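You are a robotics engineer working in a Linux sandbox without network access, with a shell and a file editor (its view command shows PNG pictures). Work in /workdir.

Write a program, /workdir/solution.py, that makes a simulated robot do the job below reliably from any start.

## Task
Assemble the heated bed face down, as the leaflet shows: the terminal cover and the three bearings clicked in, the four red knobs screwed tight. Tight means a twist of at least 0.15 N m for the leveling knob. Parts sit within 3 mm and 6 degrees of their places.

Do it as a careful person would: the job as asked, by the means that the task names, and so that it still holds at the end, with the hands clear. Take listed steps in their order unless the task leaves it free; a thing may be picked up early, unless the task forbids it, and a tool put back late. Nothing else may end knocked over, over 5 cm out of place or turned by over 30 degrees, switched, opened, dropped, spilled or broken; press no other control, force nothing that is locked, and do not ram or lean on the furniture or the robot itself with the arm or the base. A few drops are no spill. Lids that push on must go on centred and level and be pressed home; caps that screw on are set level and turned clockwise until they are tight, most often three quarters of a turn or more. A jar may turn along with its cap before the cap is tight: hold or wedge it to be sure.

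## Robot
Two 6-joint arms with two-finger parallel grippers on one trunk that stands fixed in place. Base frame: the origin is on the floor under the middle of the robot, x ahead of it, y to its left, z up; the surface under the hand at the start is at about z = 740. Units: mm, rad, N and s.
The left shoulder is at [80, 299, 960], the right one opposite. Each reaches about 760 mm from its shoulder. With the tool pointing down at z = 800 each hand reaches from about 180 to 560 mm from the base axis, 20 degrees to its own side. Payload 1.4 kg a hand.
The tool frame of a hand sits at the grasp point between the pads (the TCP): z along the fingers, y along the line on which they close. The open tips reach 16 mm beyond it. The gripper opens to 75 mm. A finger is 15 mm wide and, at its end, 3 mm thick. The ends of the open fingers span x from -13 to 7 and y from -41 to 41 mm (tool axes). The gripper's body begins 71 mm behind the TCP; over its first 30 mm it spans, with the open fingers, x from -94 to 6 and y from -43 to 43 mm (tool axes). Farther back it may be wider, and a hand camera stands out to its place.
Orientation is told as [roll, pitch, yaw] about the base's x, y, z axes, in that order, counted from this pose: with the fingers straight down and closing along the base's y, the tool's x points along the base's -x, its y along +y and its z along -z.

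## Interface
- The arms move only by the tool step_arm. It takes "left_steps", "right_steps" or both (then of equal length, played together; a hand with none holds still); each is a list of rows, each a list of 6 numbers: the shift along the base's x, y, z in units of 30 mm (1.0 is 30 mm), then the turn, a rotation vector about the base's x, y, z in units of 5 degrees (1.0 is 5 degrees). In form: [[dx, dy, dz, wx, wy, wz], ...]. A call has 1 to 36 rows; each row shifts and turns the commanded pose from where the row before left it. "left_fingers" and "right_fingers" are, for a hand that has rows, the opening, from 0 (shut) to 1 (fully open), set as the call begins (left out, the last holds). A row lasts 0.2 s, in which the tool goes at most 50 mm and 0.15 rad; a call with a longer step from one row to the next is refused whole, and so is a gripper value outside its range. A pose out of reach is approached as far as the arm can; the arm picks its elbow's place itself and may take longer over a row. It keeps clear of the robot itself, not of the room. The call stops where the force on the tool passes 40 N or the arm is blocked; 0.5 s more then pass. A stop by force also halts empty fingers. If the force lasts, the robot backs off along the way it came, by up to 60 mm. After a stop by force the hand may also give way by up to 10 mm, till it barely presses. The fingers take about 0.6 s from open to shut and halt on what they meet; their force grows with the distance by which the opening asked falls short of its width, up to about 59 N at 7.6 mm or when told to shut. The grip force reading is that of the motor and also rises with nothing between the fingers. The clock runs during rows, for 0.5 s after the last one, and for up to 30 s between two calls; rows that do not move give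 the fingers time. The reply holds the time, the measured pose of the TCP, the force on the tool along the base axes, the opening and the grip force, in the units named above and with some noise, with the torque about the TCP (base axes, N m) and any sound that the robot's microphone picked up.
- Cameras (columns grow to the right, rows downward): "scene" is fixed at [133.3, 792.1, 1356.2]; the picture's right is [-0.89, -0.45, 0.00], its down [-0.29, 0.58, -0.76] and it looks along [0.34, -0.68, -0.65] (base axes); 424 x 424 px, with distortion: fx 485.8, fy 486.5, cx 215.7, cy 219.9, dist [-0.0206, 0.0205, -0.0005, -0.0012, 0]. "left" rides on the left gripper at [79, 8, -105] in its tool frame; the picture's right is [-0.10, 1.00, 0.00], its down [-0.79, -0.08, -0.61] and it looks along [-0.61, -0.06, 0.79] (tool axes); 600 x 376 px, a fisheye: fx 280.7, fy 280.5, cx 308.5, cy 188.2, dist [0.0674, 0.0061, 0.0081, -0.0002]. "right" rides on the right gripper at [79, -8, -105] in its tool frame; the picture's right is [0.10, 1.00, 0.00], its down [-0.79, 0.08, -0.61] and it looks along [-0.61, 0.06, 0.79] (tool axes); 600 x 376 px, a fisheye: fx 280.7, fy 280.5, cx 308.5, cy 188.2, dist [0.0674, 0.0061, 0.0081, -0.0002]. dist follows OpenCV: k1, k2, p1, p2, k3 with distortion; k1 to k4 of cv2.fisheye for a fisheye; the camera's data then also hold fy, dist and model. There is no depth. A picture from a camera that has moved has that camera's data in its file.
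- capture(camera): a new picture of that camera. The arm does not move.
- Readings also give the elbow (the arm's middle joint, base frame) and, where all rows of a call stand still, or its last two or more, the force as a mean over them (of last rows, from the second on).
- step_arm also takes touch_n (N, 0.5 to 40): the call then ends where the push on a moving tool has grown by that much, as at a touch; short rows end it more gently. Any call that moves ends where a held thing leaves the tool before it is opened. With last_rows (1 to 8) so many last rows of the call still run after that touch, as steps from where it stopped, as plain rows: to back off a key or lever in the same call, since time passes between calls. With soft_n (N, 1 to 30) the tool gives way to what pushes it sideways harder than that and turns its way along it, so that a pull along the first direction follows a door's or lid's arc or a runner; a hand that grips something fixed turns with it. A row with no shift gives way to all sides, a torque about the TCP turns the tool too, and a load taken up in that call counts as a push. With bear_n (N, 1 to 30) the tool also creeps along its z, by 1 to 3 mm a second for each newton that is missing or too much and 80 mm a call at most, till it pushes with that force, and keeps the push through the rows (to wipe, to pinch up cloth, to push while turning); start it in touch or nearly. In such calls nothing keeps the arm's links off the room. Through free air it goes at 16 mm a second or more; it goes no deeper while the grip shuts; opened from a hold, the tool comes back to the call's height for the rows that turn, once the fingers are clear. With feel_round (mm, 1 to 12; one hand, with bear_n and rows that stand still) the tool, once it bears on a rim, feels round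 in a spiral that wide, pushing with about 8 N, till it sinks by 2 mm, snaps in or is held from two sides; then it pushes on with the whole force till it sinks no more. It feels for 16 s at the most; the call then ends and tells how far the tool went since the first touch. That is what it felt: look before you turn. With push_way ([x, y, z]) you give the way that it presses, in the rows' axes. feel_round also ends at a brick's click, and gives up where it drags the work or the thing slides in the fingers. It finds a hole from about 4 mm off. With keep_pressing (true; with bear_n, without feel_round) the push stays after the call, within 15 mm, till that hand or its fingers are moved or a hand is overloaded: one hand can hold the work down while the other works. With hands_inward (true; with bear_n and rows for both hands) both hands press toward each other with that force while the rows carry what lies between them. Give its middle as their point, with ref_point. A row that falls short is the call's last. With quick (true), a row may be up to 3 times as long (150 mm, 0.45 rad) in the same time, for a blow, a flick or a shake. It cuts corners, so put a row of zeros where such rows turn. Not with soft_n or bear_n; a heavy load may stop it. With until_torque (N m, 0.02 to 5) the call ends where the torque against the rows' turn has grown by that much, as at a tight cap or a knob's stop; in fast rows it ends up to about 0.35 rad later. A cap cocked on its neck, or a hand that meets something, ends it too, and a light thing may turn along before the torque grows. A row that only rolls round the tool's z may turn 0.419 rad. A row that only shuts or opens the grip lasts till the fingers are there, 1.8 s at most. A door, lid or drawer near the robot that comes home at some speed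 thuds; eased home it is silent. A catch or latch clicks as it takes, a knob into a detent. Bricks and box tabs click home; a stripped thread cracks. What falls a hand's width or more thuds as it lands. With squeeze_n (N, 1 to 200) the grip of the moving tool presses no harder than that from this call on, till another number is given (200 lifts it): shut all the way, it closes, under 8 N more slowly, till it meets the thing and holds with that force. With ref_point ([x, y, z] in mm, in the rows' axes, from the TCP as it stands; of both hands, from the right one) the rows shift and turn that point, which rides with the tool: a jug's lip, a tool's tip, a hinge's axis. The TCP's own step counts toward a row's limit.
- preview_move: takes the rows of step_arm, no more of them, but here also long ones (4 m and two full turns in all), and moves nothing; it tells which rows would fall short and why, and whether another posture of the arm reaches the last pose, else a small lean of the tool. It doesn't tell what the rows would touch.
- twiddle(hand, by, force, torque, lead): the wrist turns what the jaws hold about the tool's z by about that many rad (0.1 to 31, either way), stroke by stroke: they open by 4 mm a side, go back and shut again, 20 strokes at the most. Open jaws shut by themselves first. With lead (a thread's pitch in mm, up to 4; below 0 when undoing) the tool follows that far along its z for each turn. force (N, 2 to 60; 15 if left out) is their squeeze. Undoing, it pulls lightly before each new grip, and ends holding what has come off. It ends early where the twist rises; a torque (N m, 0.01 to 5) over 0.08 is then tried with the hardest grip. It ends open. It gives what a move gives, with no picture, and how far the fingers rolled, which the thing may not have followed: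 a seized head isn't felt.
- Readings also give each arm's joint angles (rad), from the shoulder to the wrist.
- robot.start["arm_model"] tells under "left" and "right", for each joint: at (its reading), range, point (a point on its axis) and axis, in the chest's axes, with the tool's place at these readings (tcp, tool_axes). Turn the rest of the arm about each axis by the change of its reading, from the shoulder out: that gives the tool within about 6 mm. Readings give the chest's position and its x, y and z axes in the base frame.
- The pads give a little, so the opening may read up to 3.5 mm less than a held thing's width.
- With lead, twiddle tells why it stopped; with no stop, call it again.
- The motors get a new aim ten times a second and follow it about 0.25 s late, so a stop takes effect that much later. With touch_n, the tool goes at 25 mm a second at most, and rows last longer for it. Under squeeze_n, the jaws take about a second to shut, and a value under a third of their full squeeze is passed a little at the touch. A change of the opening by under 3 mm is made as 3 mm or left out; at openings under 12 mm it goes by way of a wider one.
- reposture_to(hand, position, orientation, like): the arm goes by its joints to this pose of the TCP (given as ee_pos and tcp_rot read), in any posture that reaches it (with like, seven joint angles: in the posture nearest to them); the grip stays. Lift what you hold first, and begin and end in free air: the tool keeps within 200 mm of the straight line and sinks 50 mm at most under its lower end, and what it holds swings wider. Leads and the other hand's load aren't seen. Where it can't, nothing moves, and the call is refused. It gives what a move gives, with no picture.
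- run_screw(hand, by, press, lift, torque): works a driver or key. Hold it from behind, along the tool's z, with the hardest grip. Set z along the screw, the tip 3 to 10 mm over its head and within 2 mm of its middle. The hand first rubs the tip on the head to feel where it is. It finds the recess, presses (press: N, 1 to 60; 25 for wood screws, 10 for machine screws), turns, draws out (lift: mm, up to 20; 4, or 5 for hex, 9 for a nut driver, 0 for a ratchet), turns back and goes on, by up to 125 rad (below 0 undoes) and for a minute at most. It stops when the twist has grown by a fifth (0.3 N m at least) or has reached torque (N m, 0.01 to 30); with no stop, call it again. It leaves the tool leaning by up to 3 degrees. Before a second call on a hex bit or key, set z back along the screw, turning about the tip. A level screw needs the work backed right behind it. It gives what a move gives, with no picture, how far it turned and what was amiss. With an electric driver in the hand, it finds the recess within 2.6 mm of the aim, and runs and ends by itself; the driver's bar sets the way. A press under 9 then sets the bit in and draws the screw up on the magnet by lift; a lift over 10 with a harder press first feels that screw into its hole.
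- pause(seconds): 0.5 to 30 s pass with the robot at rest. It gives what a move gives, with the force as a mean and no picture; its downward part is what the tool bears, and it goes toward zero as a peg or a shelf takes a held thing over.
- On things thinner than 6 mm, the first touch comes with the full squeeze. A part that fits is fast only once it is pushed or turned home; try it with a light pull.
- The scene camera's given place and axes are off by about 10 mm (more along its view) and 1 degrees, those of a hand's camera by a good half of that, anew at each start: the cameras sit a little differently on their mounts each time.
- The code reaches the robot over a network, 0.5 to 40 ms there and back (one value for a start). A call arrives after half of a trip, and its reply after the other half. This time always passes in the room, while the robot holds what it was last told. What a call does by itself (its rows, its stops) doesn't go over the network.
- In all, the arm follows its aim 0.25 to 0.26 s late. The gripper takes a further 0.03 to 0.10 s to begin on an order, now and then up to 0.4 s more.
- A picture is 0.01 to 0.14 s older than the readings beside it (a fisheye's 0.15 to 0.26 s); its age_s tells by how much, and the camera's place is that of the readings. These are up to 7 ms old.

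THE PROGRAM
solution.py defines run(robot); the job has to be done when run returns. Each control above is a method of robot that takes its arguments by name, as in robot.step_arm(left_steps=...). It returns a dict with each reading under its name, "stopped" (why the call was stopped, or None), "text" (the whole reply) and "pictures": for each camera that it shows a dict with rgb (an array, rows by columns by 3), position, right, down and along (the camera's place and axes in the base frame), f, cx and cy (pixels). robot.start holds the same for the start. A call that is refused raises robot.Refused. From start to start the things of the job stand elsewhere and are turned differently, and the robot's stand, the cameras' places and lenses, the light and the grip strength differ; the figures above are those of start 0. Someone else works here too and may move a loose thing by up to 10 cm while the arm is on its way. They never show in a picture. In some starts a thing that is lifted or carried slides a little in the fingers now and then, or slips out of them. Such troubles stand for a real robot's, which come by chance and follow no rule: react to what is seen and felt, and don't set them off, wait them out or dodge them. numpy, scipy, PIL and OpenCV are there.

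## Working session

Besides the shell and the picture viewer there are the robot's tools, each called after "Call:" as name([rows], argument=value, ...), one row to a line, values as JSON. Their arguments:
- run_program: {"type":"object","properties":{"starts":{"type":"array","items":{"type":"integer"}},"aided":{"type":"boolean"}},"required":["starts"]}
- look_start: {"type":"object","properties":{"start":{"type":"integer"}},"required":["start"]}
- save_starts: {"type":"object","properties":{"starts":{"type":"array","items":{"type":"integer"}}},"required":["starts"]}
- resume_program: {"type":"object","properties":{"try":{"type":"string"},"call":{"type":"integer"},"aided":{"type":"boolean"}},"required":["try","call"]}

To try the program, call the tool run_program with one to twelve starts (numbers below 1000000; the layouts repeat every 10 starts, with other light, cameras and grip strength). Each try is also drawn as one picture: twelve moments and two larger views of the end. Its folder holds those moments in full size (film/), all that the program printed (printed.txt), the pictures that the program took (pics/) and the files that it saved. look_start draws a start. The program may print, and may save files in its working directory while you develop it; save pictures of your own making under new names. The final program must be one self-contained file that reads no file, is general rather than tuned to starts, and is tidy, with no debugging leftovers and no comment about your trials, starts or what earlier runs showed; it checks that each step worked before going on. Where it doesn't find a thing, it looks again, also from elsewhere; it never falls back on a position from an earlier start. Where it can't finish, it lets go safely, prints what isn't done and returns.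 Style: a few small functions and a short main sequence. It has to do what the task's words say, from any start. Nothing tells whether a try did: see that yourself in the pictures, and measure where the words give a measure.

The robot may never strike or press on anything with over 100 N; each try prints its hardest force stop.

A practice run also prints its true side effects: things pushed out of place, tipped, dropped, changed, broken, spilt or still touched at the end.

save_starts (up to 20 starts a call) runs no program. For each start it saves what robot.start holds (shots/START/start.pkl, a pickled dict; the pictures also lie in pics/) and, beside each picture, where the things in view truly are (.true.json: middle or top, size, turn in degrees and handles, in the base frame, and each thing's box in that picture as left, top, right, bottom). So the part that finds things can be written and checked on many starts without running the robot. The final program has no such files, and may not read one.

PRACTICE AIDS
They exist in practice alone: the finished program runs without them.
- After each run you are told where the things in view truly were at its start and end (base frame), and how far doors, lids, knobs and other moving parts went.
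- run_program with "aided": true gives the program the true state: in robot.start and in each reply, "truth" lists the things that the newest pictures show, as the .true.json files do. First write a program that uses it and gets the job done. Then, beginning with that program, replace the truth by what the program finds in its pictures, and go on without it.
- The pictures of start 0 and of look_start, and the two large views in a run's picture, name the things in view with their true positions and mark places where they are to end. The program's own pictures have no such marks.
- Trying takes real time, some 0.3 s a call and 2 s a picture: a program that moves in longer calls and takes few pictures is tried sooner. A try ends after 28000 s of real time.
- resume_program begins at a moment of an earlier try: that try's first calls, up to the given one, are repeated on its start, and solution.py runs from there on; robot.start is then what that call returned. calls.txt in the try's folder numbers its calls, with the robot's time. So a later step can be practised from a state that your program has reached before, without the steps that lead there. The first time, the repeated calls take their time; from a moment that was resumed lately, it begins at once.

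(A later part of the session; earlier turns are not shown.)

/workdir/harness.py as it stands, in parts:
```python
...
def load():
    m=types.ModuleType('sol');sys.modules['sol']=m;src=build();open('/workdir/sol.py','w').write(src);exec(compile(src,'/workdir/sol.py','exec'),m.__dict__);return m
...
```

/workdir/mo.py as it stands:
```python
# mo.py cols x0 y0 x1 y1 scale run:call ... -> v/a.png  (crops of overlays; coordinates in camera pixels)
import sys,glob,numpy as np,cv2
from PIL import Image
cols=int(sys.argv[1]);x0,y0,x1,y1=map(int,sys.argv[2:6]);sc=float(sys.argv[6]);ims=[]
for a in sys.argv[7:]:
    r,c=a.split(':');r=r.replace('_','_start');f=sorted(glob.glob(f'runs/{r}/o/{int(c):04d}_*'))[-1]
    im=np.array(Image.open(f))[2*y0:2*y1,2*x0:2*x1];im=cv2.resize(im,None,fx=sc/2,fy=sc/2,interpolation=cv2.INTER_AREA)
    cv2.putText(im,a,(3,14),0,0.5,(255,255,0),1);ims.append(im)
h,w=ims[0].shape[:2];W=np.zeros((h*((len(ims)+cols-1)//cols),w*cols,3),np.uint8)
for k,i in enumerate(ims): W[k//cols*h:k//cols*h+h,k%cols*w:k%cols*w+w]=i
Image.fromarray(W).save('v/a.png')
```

```bash
cd /workdir && grep -n -B12 -A3 "^440 TROUBLE" runs/054_start44/o.txt | cut -c1-170; grep -B8 "^490 TROUBLE" runs/054_start46/o.txt | cut -c1-170; grep -B6 "^814 TROUBLE" runs/054_start48/o.txt | cut -c1-170; python mo.py 2 0 0 600 376 1.2 054_44:440 054_46:490 054_48:814 054_44:507
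```

```text
144-425   look [-0.1,0.3,0.1,0.,0.,0.] 0.95
145-425  locate spacer [-0.2,1.,0.1,0.,0.,0.8] 0.47 w26.4 T[363, 80, 753] y10 t0
146-425 == step 4 t 611 real 471
147-425 MOVE carriage right cost 1.2 tilt 17 roll -18 w34 [ 540. -295.] -> [430.  -2. 762.] t 560 real 471
148-430  locate carriage [-0.5,-2.1,0.3,-0.1,-0.,-0.1] 0.93 w50.2 T[546, -289, 752] y-111 t0
149-436  locate carriage [-0.4,0.2,0.,-0.1,-0.1,0.2] 0.90 w33.3 T[545, -291, 753] y-111 t0
150-436   hold [ 0.4  0.  -0.2]
151-438   load [0.,0.,-0.,-0.1,-0.,0.] 0.85 shift 0.1 w33.3
152-438   look [1.7,-0.1,0.,0.,0.,-0.4] 1.00
153-440   load [-0.,-0.,0.,-0.,-0.,-0.] 0.89 shift 0.1 w33.3
154-440   look [0.,0.,0.,0.,0.,0.] 0.00
155-Trouble: the bed is not where it should be
156:440 TROUBLE the bed is not where it should be
157-463  locate carriage [0.9,0.5,0.5,-0.1,-0.,0.1] 0.93 w44.4 T[545, -290, 752] y-110 t0
158-490 stock bed [432.  -1.] -92 ca[540,-295] be[650,110] be[672,-75] be[431,319] kn[437,-196] kn[374,-279] kn[384,-146] kn[372,-353]
159-492   look [-0.6,-4.1,-0.1,0.,-0.,-0.6] 0.97
476  locate carriage [-1.2,-1.5,0.3,0.1,0.1,-0.1] 0.89 w49.7 T[538, -144, 752] y2 t0
486  locate carriage [-0.,1.,0.1,0.2,0.2,0.1] 0.80 w33.5 T[538, -144, 753] y2 t0
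486   hold [-0.9  0.   0.3]
488   load [0.1,0.,-0.,0.,-0.,0.1] 0.84 shift 0.1 w33.5
488   look [-0.6,-0.,-0.,0.,-0.,-0.1] 0.99
490   load [0.,0.,-0.,0.,-0.,0.] 0.88 shift 0.1 w33.5
490   look [0.,0.,0.,0.,0.,0.] 0.00
Trouble: the bed is not where it should be
490 TROUBLE the bed is not where it should be
805  locate knob [0.8,-1.1,-0.3,-0.,0.,-2.3] 1.00 w51.3 T[390, -323, 746] y11 t0
812  locate knob [-0.3,0.1,-0.3,0.,0.,0.4] 0.89 w33.8 T[390, -322, 747] y12 t0
812   hold [0.4 0.1 0.1]
814   load [-0.5,-0.2,0.2,-0.4,0.4,0.9] 0.90 shift 0.5 w33.8
814   look [0.,0.,0.,0.,0.,0.] 0.00
Trouble: the bed is not where it should be
814 TROUBLE the bed is not where it should be
```

View /workdir/v/a.png

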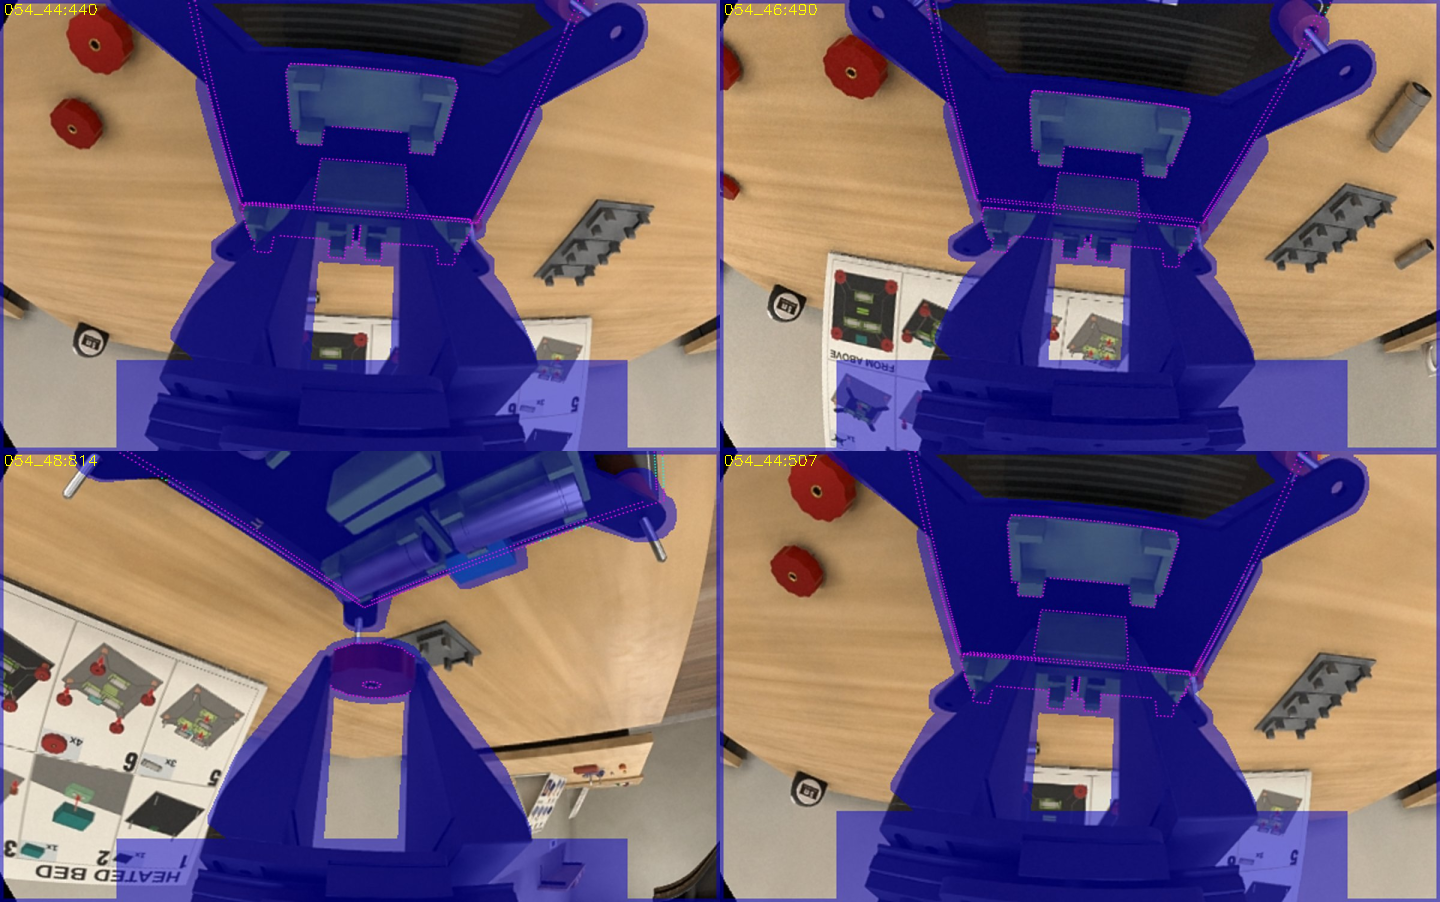

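```bash
cd /workdir && for s in 40 41 42 43 45 47 48 49; do echo "== $s"; awk '/== step 4/{p=1} /== step 5/{p=0} p&&/MOVE|look|DAB|TROUBLE/' runs/054_start$s/o.txt | cut -c1-75 | awk '{ if($2=="look") printf " %s:%s%s", $1,$3,$4; else if ($2=="DAB") printf " DAB(%s,%s:%s)\n",$3,$4,$5; else printf "\n%s\n",$0}' | sed 's/,0\.,-\?0\.,/,/g; s/,-0\.,-\?0\.,/,/g'; done | grep -v '^$' | cut -c1-330
```

```text
== 40
501 MOVE carriage right cost 0.5 tilt 10 roll -8 w34 [ 455. -221.] -> [417.
 513:[0.4,-0.8,-0.1,-0.1]0.95 515:[-0.,0.8,-0.,0.2]1.00 529:[-0.,0.1,-0.1,0.]0.98 DAB(0,0:0.1)
 546:[-0.,-0.5,-0.1,-0.]0.99 550:[-0.,-0.1,-0.1,0.]0.99 551:[-0.,-0.,-0.1,-0.]1.00 DAB(-1,0:7.7)
 559:[-0.9,0.6,0.4,0.,0.1,-0.1]0.97== 41
466 MOVE carriage right cost 4.9 tilt 6 roll -93 w14 [ 569. -235.] -> [430.
471 TROUBLE the carriage is not where it should be
501 MOVE carriage right cost 2.2 tilt 10 roll -90 w14 [ 542. -277.] -> [432
 513:[-2.4,1.4,-0.1,0.6]0.94 515:[0.8,-1.3,0.1,-0.4]0.97 529:[-0.7,1.3,-0.1,0.1]0.97 542:[0.4,-0.4,0.3,-0.1]0.97 555:[-0.8,1.,0.5,0.1]0.97 DAB(0,0:11.4)
 564:[0.9,-0.,0.6,-0.]0.90== 42
678 MOVE carriage right cost 0.8 tilt 13 roll -2 w34 [ 521. -295.] -> [429.
 691:[1.6,-2.4,-0.,-0.1]0.97 693:[0.1,2.,-0.2,0.1]0.85 704:[-0.,-0.]0.99 DAB(0,0:11.0)
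 713:[-1.2,0.5,0.2,-0.,-0.1,0.2]0.95== 43
409 MOVE carriage right cost 5.0 tilt 20 roll -14 w34 [ 570. -277.] -> [ 53
431 MOVE carriage right cost 1.1 tilt 13 roll -49 w14 [ 533. -244.] -> [430
 445:[0.7,-1.6,-0.,-0.1]0.99 447:[0.5,-0.3]0.97 453:[-1.,0.,0.6,0.1]0.98 466:[-0.,-0.,0.8,0.1]0.95 479:[-0.3,-0.,0.8,-0.]0.95 DAB(0,0:9.1)
 488:[0.9,0.4,0.4,0.1,0.,-0.1]0.87== 45
346 MOVE carriage right cost 4.7 tilt 17 roll -86 w14 [ 570. -339.] -> [431
 369:[0.4,-1.6,-0.,0.2]0.98 371:[3.,0.1,1.2,-0.1,0.,-0.6]0.92 385:[-3.7,-0.1,-0.,0.3]0.99 394:[-0.4,-0.,-0.1,0.1]0.84 396:[0.,-0.,-0.1,-0.]0.85 DAB(0,0:10.3)
 405:[0.5,0.1,0.2,-0.]0.87== 47
373 MOVE carriage right cost 0.5 tilt 10 roll 5 w34 [ 476. -303.] -> [440. 
 388:[2.9,-1.1,-0.,0.1]0.99 390:[-2.,0.1,0.1,0.1]0.90 394:[-0.1,-0.,-0.1,-0.2]0.98 DAB(0,0:12.2)
 403:[0.2,1.3,0.8,0.1,-0.,0.]0.91== 48
544 MOVE carriage right cost 4.7 tilt 6 roll 94 w14 [ 564. -307.] -> [429. 
 557:[0.1,-0.7,-0.1,-0.1]0.98 559:[-0.6,1.1,0.2,-0.]0.96 573:[0.2,-0.5,-0.3,0.1]0.97 586:[0.1,-0.1,0.,-0.]0.96 595:[-0.2,0.5,0.2,0.1]0.94 DAB(0,0:7.9)
 603:[0.1,-0.1,0.5,0.,0.1,0.]0.93== 49
559 MOVE carriage right cost 0.6 tilt 10 roll 15 w14 [ 504. -358.] -> [427.
 571:[2.8,-3.4,-0.1,-0.1]0.99 573:[-2.1,0.,0.7,0.]0.97 586:[-0.6,-0.,0.4,0.1]0.95 588:[0.4,-0.,0.5,-0.1]0.97 601:[-0.3,-0.,0.6,0.]0.96 DAB(0,0:15.1)
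 611:[0.5,2.1,0.8,0.1,0.,-0.1]0.88
```

```bash
cd /workdir && for s in 40 41 42 43 45 47 48 49; do printf "\n== $s"; awk '/== step 5/{p=1} /== step 6/{p=0} !p{next} /MOVE/{if($0!~/ 740\.\]/)printf "\n %s %s t%s r%s:",$1,substr($4,1,1),$8,$10} / hold /{printf " hold%s%s%s%s",$3,$4,$5,$6} /DAB/{printf " (%s,%s:%s%s)",$3,$4,$5,($0~/snap/)?"S":""} /seated/{split($3,a,",");printf " z%s%s",a[3],($0~/snap/)?"S":""} / press .*snap/{printf " snap%s",$3} /TROUBLE/{printf " !%s",$6$7$8}' runs/054_start$s/o.txt; done | cut -c1-200
```

```text
== 40
 559 l t17 r-6: hold[0.3-0.-0.1] (0,0:5.1) z-1.6 snap22
 612 l t2 r-76: hold[0.60.10.] (0,0:3.9) z-0.7S hold[-1.30.0.6]
 673 l t10 r-50: hold[-0.20.1-0.1] (0,0:2.3) (-1,0:2.5) (1,0:5.7) z-1.7 snap22
== 41
 564 l t10 r-49: hold[0.1-0.-0. (0,0:1.8) (-1,0:4.4) z-1.4 snap18
 635 l t17 r66: hold[0.8-0.-0.3] (0,0:2.4) (-1,0:4.4) z-1.4 snap18
 713 l t2 r-77: hold[0.-0.0.] (0,0:4.7) z-1.8 snap26
== 42
 713 l t10 r22: hold[-0.10.20.1] (0,0:1.1) (-1,0:4.4) z-1.7 snap22
 815 l t20 r46: hold[0.4-0.-0.2] (0,0:5.7) z-2.4 snap26
 887 l t2 r-70: hold[0.-0.0.] (0,0:2.5) (-1,0:4.0) z0. !notclickin
== 43
 488 l t10 r38: hold[0.10.20.1] (0,0:4.6) z-1.4 snap22 hold[0.0.0.]
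 647 r t13 r-50: hold[0.60.1-0.3] (0,0:4.5) z-2. snap22 !outofreach !outofreach hold[-0.0.0.5]
 879 l t13 r-23: hold[-0.3-0.-0.] (0,0:3.4) z0.6 !notclickin
 978 l t13 r-24: hold[0.5-0.1-0.1] (-1,0:3.1) z0.9 !notclickin
 1076 l t13 r-24: hold[0.30.1-0. (1,0:5.8) z-2.6 snap22
== 45
 405 l t6 r5: hold[-0.2-0.30.] (0,0:4.4) z-1.6 snap18
 451 l t20 r-28: hold[1.7-0.3-0.8] (0,0:5.5S) z-1.5S hold[-0.0.2-0.5]
 622 l t13 r52: hold[0.7-0.1-0.4] (0,0:5.3) z-2. snap22
== 47 hold[0.0.0.]
 427 r t2 r22: hold[-0.5-0.0.1] (0,0:2.7) (-1,0:2.8) z1.2 !notclickin
 535 r t2 r24: hold[-0.3-0.1-0.] (1,0:4.8) z-2.3 snap18 hold[-1.70.0.9]
 617 r t10 r21: hold[-0.1-0.1-0.] (0,0:3.2) z0.8 !notclickin
 722 r t10 r22: hold[-0.10.10.] (-1,0:3.1) z0.9 !notclickin
 835 r t10 r22: hold[-0.2-0.10.] (1,0:4.3) z-2. hold[-1.90.1.1]
 921 l t10 r-67: hold[-0.50.1-0.] (0,0:5.0) z-1.7 snap18
== 48
 603 l t17 r-4: hold[0.20.1-0.1] (0,0:5.1) z-2.6 snap22
 648 l t6 r-50: hold[0.40.0.] (0,0:5.1) z-2.3 snap18 hold[0.0.0.]
 721 l t13 r-70: hold[-0.1-0.-0.] (0,0:2.0) (-1,0:5.1) z-2.3 snap18
== 49
 611 l t10 r7: hold[0.50.-0. (0,0:2.1) (-1,0:4.8S) z-1.6
 658 r t20 r-8: hold[0.-0.-0.6] (0,0:3.1) z0.9 !notclickin
 763 r t20 r-6: hold[0.0.2-0.5] (-1,0:3.6) z0.4 !notclickin
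 869 r t20 r-7: hold[0.4-0.-0.7] (1,0:3.8) z-2.6 snap22 hold[1.7-0.-0.7]
 949 l t2 r-64: hold[1.0.10.1] (0,0:4.6) z-1.6 snap18
```

```bash
cd /workdir && grep -B7 "^410 TROUBLE" runs/054_start42/o.txt | cut -c1-170; grep "MOVE spacer" runs/054_start42/o.txt | cut -c1-120; cat > t50.py <<'E'
import harness,pickle,sys
S=harness.load();import numpy as np
L=pickle.load(open('runs/054_start42/log.pkl','rb'))
for i,(n,kw,r) in enumerate(L):
    ks=[k for k in r if 'out of reach' in k]
    if ks: print(i,n,{k:r[k] for k in ks},r['left_ee_pos'],r['left_tcp_rot'],r['left_joint angles'],'right',r['right_ee_pos'],len(kw['left_steps']))
E
python t50.py
```

```text
395  DAB 0 0 11.0 F[0, -1, 2] T0.0 w14.3/30 dq[0, 38, -5, 15, 1, 1]  
397  seated [-0.6,1.8,-0.7,-0.1,0.2,0.1] F[-4, 4, 3] T-0.02 w14.3/30 dq[-2, 38, -16, 14, 4, 0]  
401   look [0.6,-0.,0.6,-0.,-0.,0.] 0.93
401  locate spacer [-0.2,0.8,0.1,0.,0.,0.2] 0.93 w26.2 T[361, -78, 753] y-177 t0
401 MOVE spacer left cost 1.1 tilt 17 roll 9 w16 [299. 266.] -> [508.  70. 745.] t 612 real 469
405  locate spacer [-1.4,0.1,-0.,-0.,-0.,-0.1] 1.00 w32.1 T[307, 264, 749] y-77 t0
Trouble: the left arm fell short of a pose
410 TROUBLE the left arm fell short of a pose
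108 MOVE spacer left cost 3.2 tilt 1 roll -0 w16 [353.  83.] -> [340. 140. 740.] t 158 real 138
326 MOVE spacer right cost 1.8 tilt 20 roll 7 w16 [340. 141.] -> [503. -81. 744.] t 434 real 390
368 MOVE spacer left cost 0.5 tilt 10 roll 3 w16 [365. 510.] -> [352. -78. 744.] t 523 real 434
401 MOVE spacer left cost 1.1 tilt 17 roll 9 w16 [299. 266.] -> [508.  70. 745.] t 612 real 469
440 MOVE spacer left cost 1.2 tilt 17 roll 10 w16 [299. 266.] -> [510.  66. 744.] t 654 real 509
479 MOVE spacer left cost 1.1 tilt 17 roll -1 w16 [291. 212.] -> [506.  65. 744.] t 716 real 550
518 MOVE spacer left cost 1.1 tilt 17 roll 10 w16 [298. 264.] -> [509.  66. 744.] t 778 real 591
557 MOVE spacer left cost 1.1 tilt 17 roll 9 w16 [290. 211.] -> [508.  71. 744.] t 840 real 631
596 MOVE spacer left cost 1.2 tilt 17 roll -1 w16 [290. 212.] -> [510.  67. 744.] t 902 real 673
640 MOVE spacer left cost 0.0 tilt 2 roll -1 w16 [298. 265.] -> [357.  72. 744.] t 978 real 719
408 step_arm {'left hand out of reach, approached as far as the arm can': "row 3 (row 3: the arm would meet the robot's body; short by 6.0 mm and 0.017 rad)"} [301.4, 263.1, 763.3] [-0.023, -0.323, 0.019] [0.145, 0.208, 0.0, 2.611, 0.0, 1.6, 0.155] right [282.5, -419.3, 929.3] 6
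448 step_arm {'left hand out of reach, approached as far as the arm can': "row 3 (row 3: the arm would meet the robot's body; short by 7.0 mm and 0.017 rad)"} [302.3, 263.4, 766.7] [-0.023, -0.33, 0.04] [0.145, 0.19, 0.0, 2.609, 0.012, 1.607, 0.175] right [280.8, -420.1, 928.0] 6
487 step_arm {'left hand out of reach, approached as far as the arm can': "row 4 (row 4: the arm would meet the robot's body; short by 4.0 mm and 0.017 rad)"} [291.8, 209.3, 762.8] [-0.017, -0.323, -0.382] [0.36, 0.225, 0.0, 2.59, 0.003, 1.546, -0.021] right [281.1, -418.9, 929.8] 7
526 step_arm {'left hand out of reach, approached as far as the arm can': "row 3 (row 3: the arm would meet the robot's body; short by 6.0 mm and 0.017 rad)"} [302.5, 261.6, 765.0] [-0.022, -0.326, 0.035] [0.15, 0.202, 0.0, 2.606, 0.009, 1.607, 0.176] right [280.8, -418.9, 930.1] 6
565 step_arm {'left hand out of reach, approached as far as the arm can': "row 1 (row 1: the arm would meet the robot's body; short by 7.0 mm and 0.0 rad)"} [294.8, 206.7, 781.6] [-0.023, -0.328, -0.209] [0.37, 0.152, 0.0, 2.56, 0.103, 1.6, 0.154] right [279.6, -421.2, 931.3] 6
```

```bash
cd /workdir && awk '/== step 5/{p=1} /== step 6/{p=0} p&&/RAKE|stock|TROUBLE|MOVE|locate/' runs/054_start43/o.txt | cut -c1-175 | sed -n 3,34p; echo; awk '/== step 5/{p=1} /== step 6/{p=0} p&&/RAKE|stock|TROUBLE|MOVE/' runs/054_start45/o.txt | cut -c1-150 | sed -n 2,14p
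```

```text
503  locate bearing [-0.2,0.1,-0.1,-0.,0.,1.2] 0.83 w13.8 T[536, 235, 747] y32 t0
548  locate bearing [-2.4,-2.3,-0.,0.,0.,0.2] 0.61 w0.0 T[722, 110, 747] y-3 t0
552  RAKE left tilt 50 roll 89 [726. 111. 741.] [-68. -17.   0.] F[-6, 2, 3] T0.03 w0.0/45 dq[1, 23, 0, 0, -2, 1]  
553  RAKE left tilt 50 roll 91 [671.  98. 740.] [-68. -17.   0.] F[5, -1, -1] T-0.02 w0.0/45 dq[-7, 3, 9, 45, -12, -7]  
579 stock bed [431.  -6.] -92 be[714,99] be[693,-17] kn[463,-421] kn[566,-459] kn[412,-334] kn[483,-503]
582  locate bearing [-1.4,-2.,0.1,0.,0.,0.7] 0.65 w0.0 T[720, 102, 747] y3 t45
595  RAKE left tilt 50 roll 89 [721.  79. 749.] [-38.  59.   0.] F[-9, 2, 6] T0.04 w0.0/45 dq[1, 52, 2, 28, 16, -4]  
596  RAKE left tilt 50 roll 86 [693. 128. 753.] [-38.  59.   0.] F[0, -1, 2] T0.06 w0.0/45 dq[9, 7, 9, 51, 9, -10]  
622 stock bed [432.  -5.] -92 be[692,146] be[693,-17] kn[413,-334] kn[463,-422] kn[565,-459] kn[483,-503]
622 MOVE bearing left cost 12.6 tilt 46 roll 19 w15 [692. 146.] -> [ 436. -148.  740.] t 894 real 717
627  locate bearing [-3.3,-1.4,0.2,-0.,0.,0.8] 0.68 w31.2 T[697, 149, 748] y11 t98
637  locate bearing [1.,-0.2,-0.,-0.,0.,0.2] 0.39 w14.1 T[698, 150, 748] y10 t100
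647  locate bearing [3.2,2.,0.8,-0.,-0.,0.2] 0.72 w24.9 T[448, -141, 748] y-30 t129
647 MOVE bearing right cost 1.5 tilt 13 roll -50 w15 [ 439. -146.] -> [467. -34. 767.] t 924 real 740
652  locate bearing [0.5,-1.5,0.1,0.,0.,0.5] 0.62 w31.2 T[448, -141, 748] y-30 t129
658  locate bearing [-0.5,0.4,0.1,0.,0.,0.6] 0.88 w13.8 T[448, -141, 748] y-28 t129
713 TROUBLE the bearing is out of reach
743 stock bed [432.  -5.] -92 be[694,-18] kn[412,-334] kn[566,-460] kn[464,-422] kn[484,-503]
743 TROUBLE the bearing is out of reach
771 stock bed [432.  -2.] -91 be[695,-18] kn[484,-502] kn[566,-458] kn[413,-334] kn[463,-421]
773  locate bearing [-3.,-1.1,0.,-0.,0.,0.4] 0.74 w0.0 T[699, -14, 747] y98 t0
782  RAKE right tilt 54 roll -87 [703.  -5. 748.] [-41. -57.   0.] F[-7, -3, 6] T0.06 w0.0/38 dq[1, 51, -2, 37, -2, 2]  
783  RAKE right tilt 54 roll -85 [669. -50. 753.] [-41. -57.   0.] F[1, 1, 0] T0.0 w0.0/39 dq[-7, 8, 4, 59, -21, 8]  
810 stock bed [432.  -6.] -92 be[665,-65] kn[464,-421] kn[412,-335] kn[566,-458] kn[484,-502]
812  locate bearing [-2.,5.4,0.1,-0.,-0.,0.8] 0.78 w0.0 T[670, -55, 747] y99 t60
825  RAKE right tilt 42 roll -87 [680. -54. 743.] [-65. -25.   0.] F[-6, -2, 6] T0.01 w0.0/42 dq[1, 47, -3, 33, -3, 0]  
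826  RAKE right tilt 42 roll -87 [631. -68. 755.] [-65. -25.   0.] F[2, 1, 1] T0.08 w0.0/42 dq[-5, 15, 12, 68, -19, 8]  
853 stock bed [433.  -6.] -92 be[632,-74] kn[463,-422] kn[565,-459] kn[414,-333] kn[483,-503]
853 MOVE bearing right cost 9.3 tilt 35 roll -6 w45 [632. -74.] -> [436. 140. 740.] t 1282 real 986
857  locate bearing [-0.8,4.1,-0.,0.,0.,0.8] 0.75 w60.9 T[636, -64, 748] y104 t129
865  locate bearing [0.3,0.1,-0.4,-0.,0.,0.3] 0.72 w44.1 T[636, -65, 748] y104 t129
879  locate bearing [1.8,0.3,0.8,0.,-0.,-0.6] 0.82 w55.2 T[442, 144, 748] y135 t141

451 MOVE bearing left cost 3.2 tilt 20 roll -28 w15 [522. 365.] -> [468. -26. 768.] t 641 real 533
491  RAKE right tilt 50 roll 85 [706. -15. 754.] [-64. -28.   0.] F[-8, -3, 5] T0.01 w0.0/39 dq[-2, 47, -1, 34, 1, -1]  
492  RAKE right tilt 50 roll 85 [644. -44. 744.] [-64. -28.   0.] F[0, 0, 0] T-0.01 w0.0/39 dq[0, 6, -6, 19, 5, 1]  
519 stock bed [429.   1.] -88 be[693,-61] kn[558,-112] kn[439,-497] kn[373,-382] kn[376,-292]
533  RAKE right tilt 50 roll 85 [709. -51. 755.] [-65. -25.   0.] F[-2, -2, 5] T0.0 w0.0/39 dq[0, 48, -2, 29, 2, 0]  
534  RAKE right tilt 50 roll 85 [647. -76. 741.] [-65. -25.   0.] F[1, 0, -1] T-0.02 w0.0/39 dq[1, -6, 4, 16, 4, 2]  
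561 stock bed [431.   2.] -88 be[689,-62] kn[558,-108] kn[439,-498] kn[376,-292] kn[372,-382]
569  RAKE right tilt 46 roll 85 [706. -51. 755.] [-65. -25.   0.] F[-3, -2, 4] T0.03 w0.0/38 dq[-1, 49, -1, 33, 1, 0]  
570  RAKE right tilt 46 roll 85 [651. -72. 755.] [-65. -25.   0.] F[2, 1, 0] T-0.01 w0.0/39 dq[0, 5, 5, 51, 2, -6]  
597 stock bed [430.   1.] -88 be[632,-86] kn[559,-109] kn[440,-497] kn[376,-292] kn[372,-382]
597 MOVE bearing right cost 8.3 tilt 42 roll 21 w15 [632. -86.] -> [436. 164. 740.] t 897 real 712
622 MOVE bearing left cost 1.3 tilt 13 roll 52 w15 [438. 160.] -> [465.  30. 767.] t 906 real 732
```

```bash
cd /workdir && for a in 41:471 48:212 49:113 49:147 49:399; do s=${a%:*}; c=${a#*:}; grep -B4 "^$c TROUBLE" runs/054_start$s/o.txt | grep -E "MOVE|locate" | cut -c1-130; done; python mo.py 3 100 0 500 300 1.2 054_41:471 054_48:212 054_49:113 054_49:147 054_49:399
```

```text
466 MOVE carriage right cost 4.9 tilt 6 roll -93 w14 [ 569. -235.] -> [430.   2. 762.] t 602 real 524
471  locate carriage [3.9,-5.7,0.,0.,-0.,-0.9] 0.10 w29.2 T[552, -270, 752] y-90 t0
207 MOVE cover left cost 0.2 tilt 2 roll 15 w32 [411. 249.] -> [431.  66. 744.] t 305 real 263
212  locate cover [0.,0.,0.,0.,0.,0.] 0.00 w48.1 T[515, 273, 747] y104 t0
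108 MOVE bearing left cost 4.1 tilt 6 roll -25 w15 [406. 110.] -> [508. 260. 740.] t 160 real 133
113  locate bearing [-1.7,-1.9,0.1,0.,0.,-0.2] 0.33 w31.5 T[409, 110, 747] y-60 t0
142 MOVE bearing left cost 4.1 tilt 6 roll -25 w15 [405. 110.] -> [508. 260. 740.] t 218 real 175
147  locate bearing [-1.3,-1.9,0.1,0.,0.,0.5] 0.43 w30.9 T[409, 110, 747] y-60 t0
394  locate spacer [-0.9,-0.3,0.2,-0.,0.,0.1] 0.81 w26.0 T[506, -86, 753] y-169 t0
394 MOVE spacer left cost 0.4 tilt 10 roll 9 w16 [397. 260.] -> [349. -78. 745.] t 559 real 431
399  locate spacer [0.,0.,0.,0.,0.,0.] 0.00 w32.3 T[448, 284, 749] y43 t0
```

View /workdir/v/a.png

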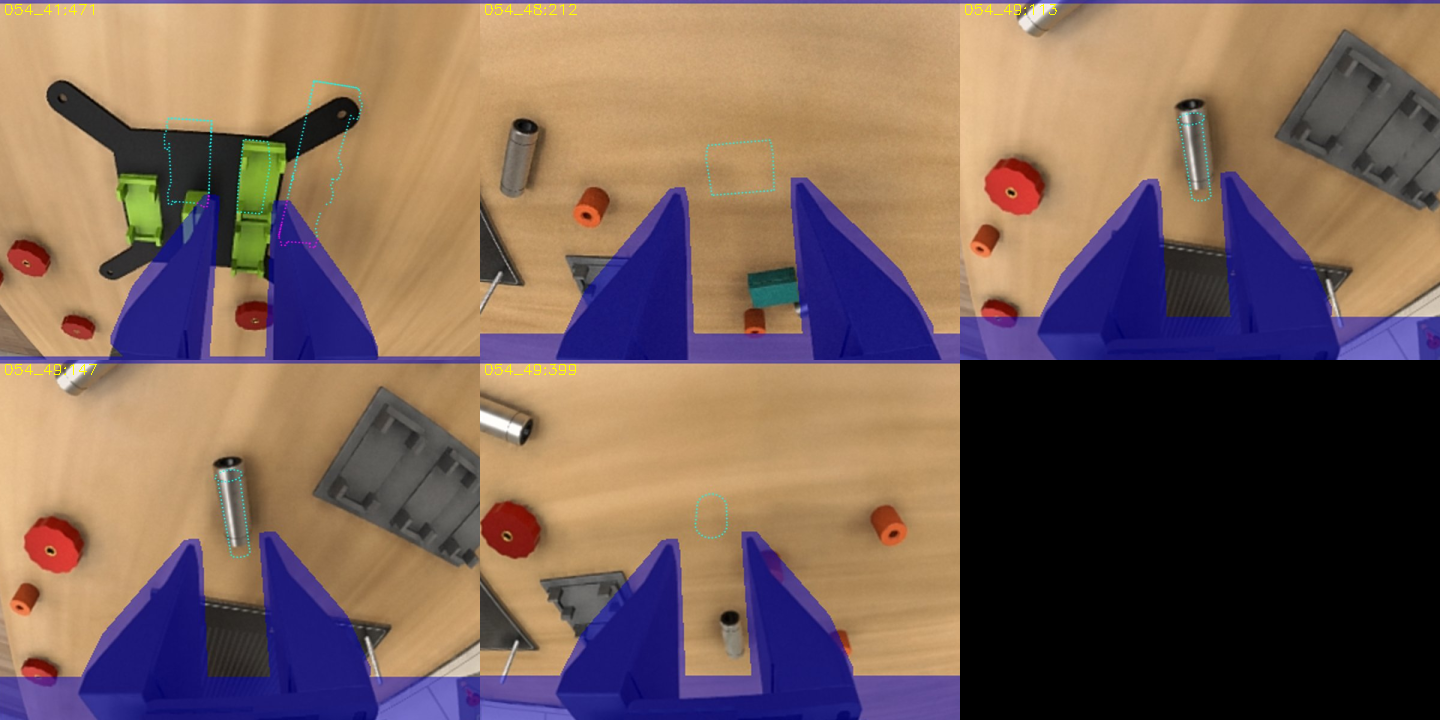

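```bash
cd /workdir && for s in 40 41 42 43 44 45 46 47 48 49; do awk -v s=$s '/MOVE/{k=$3} / load /{if($6>1.2&&$4>0.55)print s,k,$0}' runs/054_start$s/o.txt; done | cut -c1-110 | head -30; grep -A14 "MOVE knob" runs/054_start48/o.txt | grep -E "MOVE|load|DAB|hold" | cut -c1-100 | head -40
```

```text
46 cover 192   load [0.1,0.8,-0.5,0.1,0.,0.3] 0.61 shift 1.9 w21.1
46 cover 194   load [0.,0.6,-0.6,-0.3,0.5,0.1] 0.78 shift 1.7 w21.1
46 cover 200   load [0.,0.6,-0.7,-0.2,0.6,0.1] 0.73 shift 1.8 w21.1
46 cover 204   load [0.1,0.7,-0.6,-0.3,0.2,0.3] 0.69 shift 1.8 w21.1
46 cover 211   load [0.1,0.6,-0.6,-0.3,0.5,0.5] 0.69 shift 1.8 w21.1
46 cover 223   load [0.2,0.6,-0.7,-0.3,0.1,0.5] 0.70 shift 2.0 w21.1
46 cover 231   load [0.1,0.6,-0.7,-0.3,0.7,0.] 0.73 shift 1.9 w21.1
46 cover 233   load [0.1,0.5,-0.8,-0.4,0.,0.1] 0.72 shift 1.9 w21.1
46 carriage 607   load [1.1,-0.,-4.7,0.1,-1.3,0.1] 0.85 shift 5.8 w33.5
48 knob 1017   load [-0.2,-0.2,-1.7,1.,-0.8,0.6] 0.99 shift 3.0 w33.8
800 MOVE knob right cost 4.8 tilt 31 roll 1 w35 [ 378. -321.] -> [506.  63. 769.] t 1012 real 944
812   hold [0.4 0.1 0.1]
814   load [-0.5,-0.2,0.2,-0.4,0.4,0.9] 0.90 shift 0.5 w33.8
857 MOVE knob right cost 4.8 tilt 31 roll 1 w35 [ 378. -321.] -> [509.  61. 769.] t 1194 real 1002
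872   hold [0.4 0.1 0.1]
874   load [-0.1,-0.,-0.,-0.4,0.1,0.] 0.95 shift 0.3 w33.8
876   load [-0.1,-0.,0.,-0.4,0.2,0.2] 0.93 shift 0.2 w33.8
888   load [-0.1,-0.1,0.1,-0.3,0.,-0.2] 0.91 shift 0.2 w33.8
897   load [-0.2,-0.2,0.2,-0.4,0.1,-0.4] 0.93 shift 0.3 w33.8
899   load [0.,0.,0.,-0.3,-0.,-0.2] 0.94 shift 0.2 w33.8
909 MOVE knob right cost 0.6 tilt 13 roll 4 w35 [ 390. -212.] -> [358.  69. 768.] t 1256 real 1065
920   hold [-0.6  0.1  0.4]
922   load [0.,0.,-0.1,0.1,0.4,0.2] 0.87 shift 0.2 w34.7
924   load [0.,0.1,-0.1,-0.3,0.3,0.6] 0.98 shift 0.3 w34.7
930   load [0.,0.1,-0.1,-0.1,0.3,0.5] 0.97 shift 0.2 w34.7
933   load [-0.,-0.,-0.,-0.1,0.4,0.5] 0.97 shift 0.3 w34.7
940   load [0.1,0.1,-0.1,-0.2,0.2,0.5] 0.98 shift 0.3 w34.7
950 MOVE knob right cost 1.1 tilt 17 roll 7 w35 [ 421. -537.] -> [503. -87. 769.] t 1304 real 1120
961   hold [ 0.7  0.  -0.1]
963   load [0.3,0.1,-0.3,-0.2,-0.7,0.4] 0.98 shift 0.4 w34.7
965   load [0.2,0.1,-0.2,-0.2,-0.1,0.5] 0.99 shift 0.3 w34.7
973   load [0.3,0.2,-0.3,-0.1,-0.1,0.6] 0.98 shift 0.4 w34.7
983   load [0.2,0.2,-0.2,-0.1,-0.1,0.5] 0.99 shift 0.3 w34.7
993   load [0.3,0.2,-0.3,-0.1,-0.1,0.5] 0.99 shift 0.3 w34.7
1002 MOVE knob right cost 0.0 tilt 2 roll 9 w35 [ 360. -391.] -> [351. -83. 770.] t 1365 real 1177
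1013   hold [-0.1  0.   0.2]
1015   load [0.1,0.,0.2,0.9,-0.5,0.1] 0.99 shift 0.4 w33.8
1017   load [-0.2,-0.2,-1.7,1.,-0.8,0.6] 0.99 shift 3.0 w33.8
1024   load [0.,0.1,-0.2,0.4,-0.1,-0.1] 0.98 shift 0.2 w33.8
1029   load [0.1,0.1,-0.2,0.3,-0.4,-0.5] 1.00 shift 0.3 w33.8
1031   load [0.2,0.1,-0.2,0.2,-0.6,-0.3] 0.99 shift 0.2 w33.8
```

```bash
cd /workdir && for s in 40 41 42 43 44 45 46 47 48 49; do awk -v s=$s '/ look /{c=$1} / locate /{if($1==c) printf "%s:%s %s %s\n",s,$1,$3,$5}' runs/054_start$s/o.txt; done | sort -k2,2 -k3,3n | awk '{n[$2]++; if(n[$2]<=6) printf "%s %s %s; ",$1,$2,$3}'; echo; for s in 40 41 42 43 44 45 46 47 48 49; do awk -v s=$s '/ look /{c=$1} / locate /{if($1!=c&&$5>0.2) printf "%s:%s %s %s %s\n",s,$1,$3,$5,$6}' runs/054_start$s/o.txt; done | sort -k2,2 -k3,3n | awk '{n[$2]++; if(n[$2]<=6) printf "%s %s %s %s; ",$1,$2,$3,$4}'
```

```text
44:492 carriage 0.00; 44:547 carriage 0.00; 44:600 carriage 0.00; 44:664 carriage 0.00; 44:728 carriage 0.00; 46:542 carriage 0.00; 46:240 cover 0.85; 45:178 cover 0.88; 47:164 cover 0.88; 42:316 cover 0.90; 49:355 cover 0.91; 40:248 cover 0.97; 48:857 knob 0.00; 49:1169 knob 0.75; 40:816 knob 0.76; 43:1179 knob 0.77; 45:761 knob 0.81; 47:1165 knob 0.81; 44:425 spacer 0.47; 43:306 spacer 0.62; 47:373 spacer 0.65; 45:263 spacer 0.69; 45:306 spacer 0.69; 43:345 spacer 0.71; 
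47:414 bearing 0.29 w44.0; 49:113 bearing 0.33 w31.5; 43:637 bearing 0.39 w14.1; 48:711 bearing 0.41 w43.7; 49:147 bearing 0.43 w30.9; 45:521 bearing 0.46 w0.0; 48:200 bed 0.72 w13.3; 44:182 bed 0.78 w23.5; 43:211 bed 0.79 w23.7; 41:180 bed 0.86 w40.1; 49:252 bed 0.86 w39.9; 48:188 bed 0.87 w30.1; 48:555 carriage 0.77 w13.3; 46:671 carriage 0.78 w33.5; 46:801 carriage 0.78 w33.5; 45:367 carriage 0.79 w13.4; 46:554 carriage 0.79 w33.5; 46:486 carriage 0.80 w33.5; 42:193 cover 0.87 w0.0; 41:203 cover 0.98 w31.3; 48:253 cover 0.98 w31.1; 45:147 cover 0.99 w31.2; 40:220 cover 1.00 w47.8; 40:227 cover 1.00 w31.2; 40:1225 knob 0.78 w45.6; 40:1244 knob 0.78 w46.6; 40:1202 knob 0.79 w45.8; 41:1011 knob 0.79 w46.2; 40:1231 knob 0.80 w45.5; 40:1250 knob 0.80 w46.4; 40:446 spacer 0.70 w14.5; 42:650 spacer 0.80 w14.1; 45:326 spacer 0.83 w14.6; 44:315 spacer 0.85 w14.5; 45:197 spacer 0.87 w14.4; 42:123 spacer 0.90 w14.3; 
```

```bash
cd /workdir && python mo.py 3 200 60 420 230 2.2 054_44:425 054_43:306 054_47:373 054_47:414 054_43:637 054_48:711
```

```text
(no output)
```

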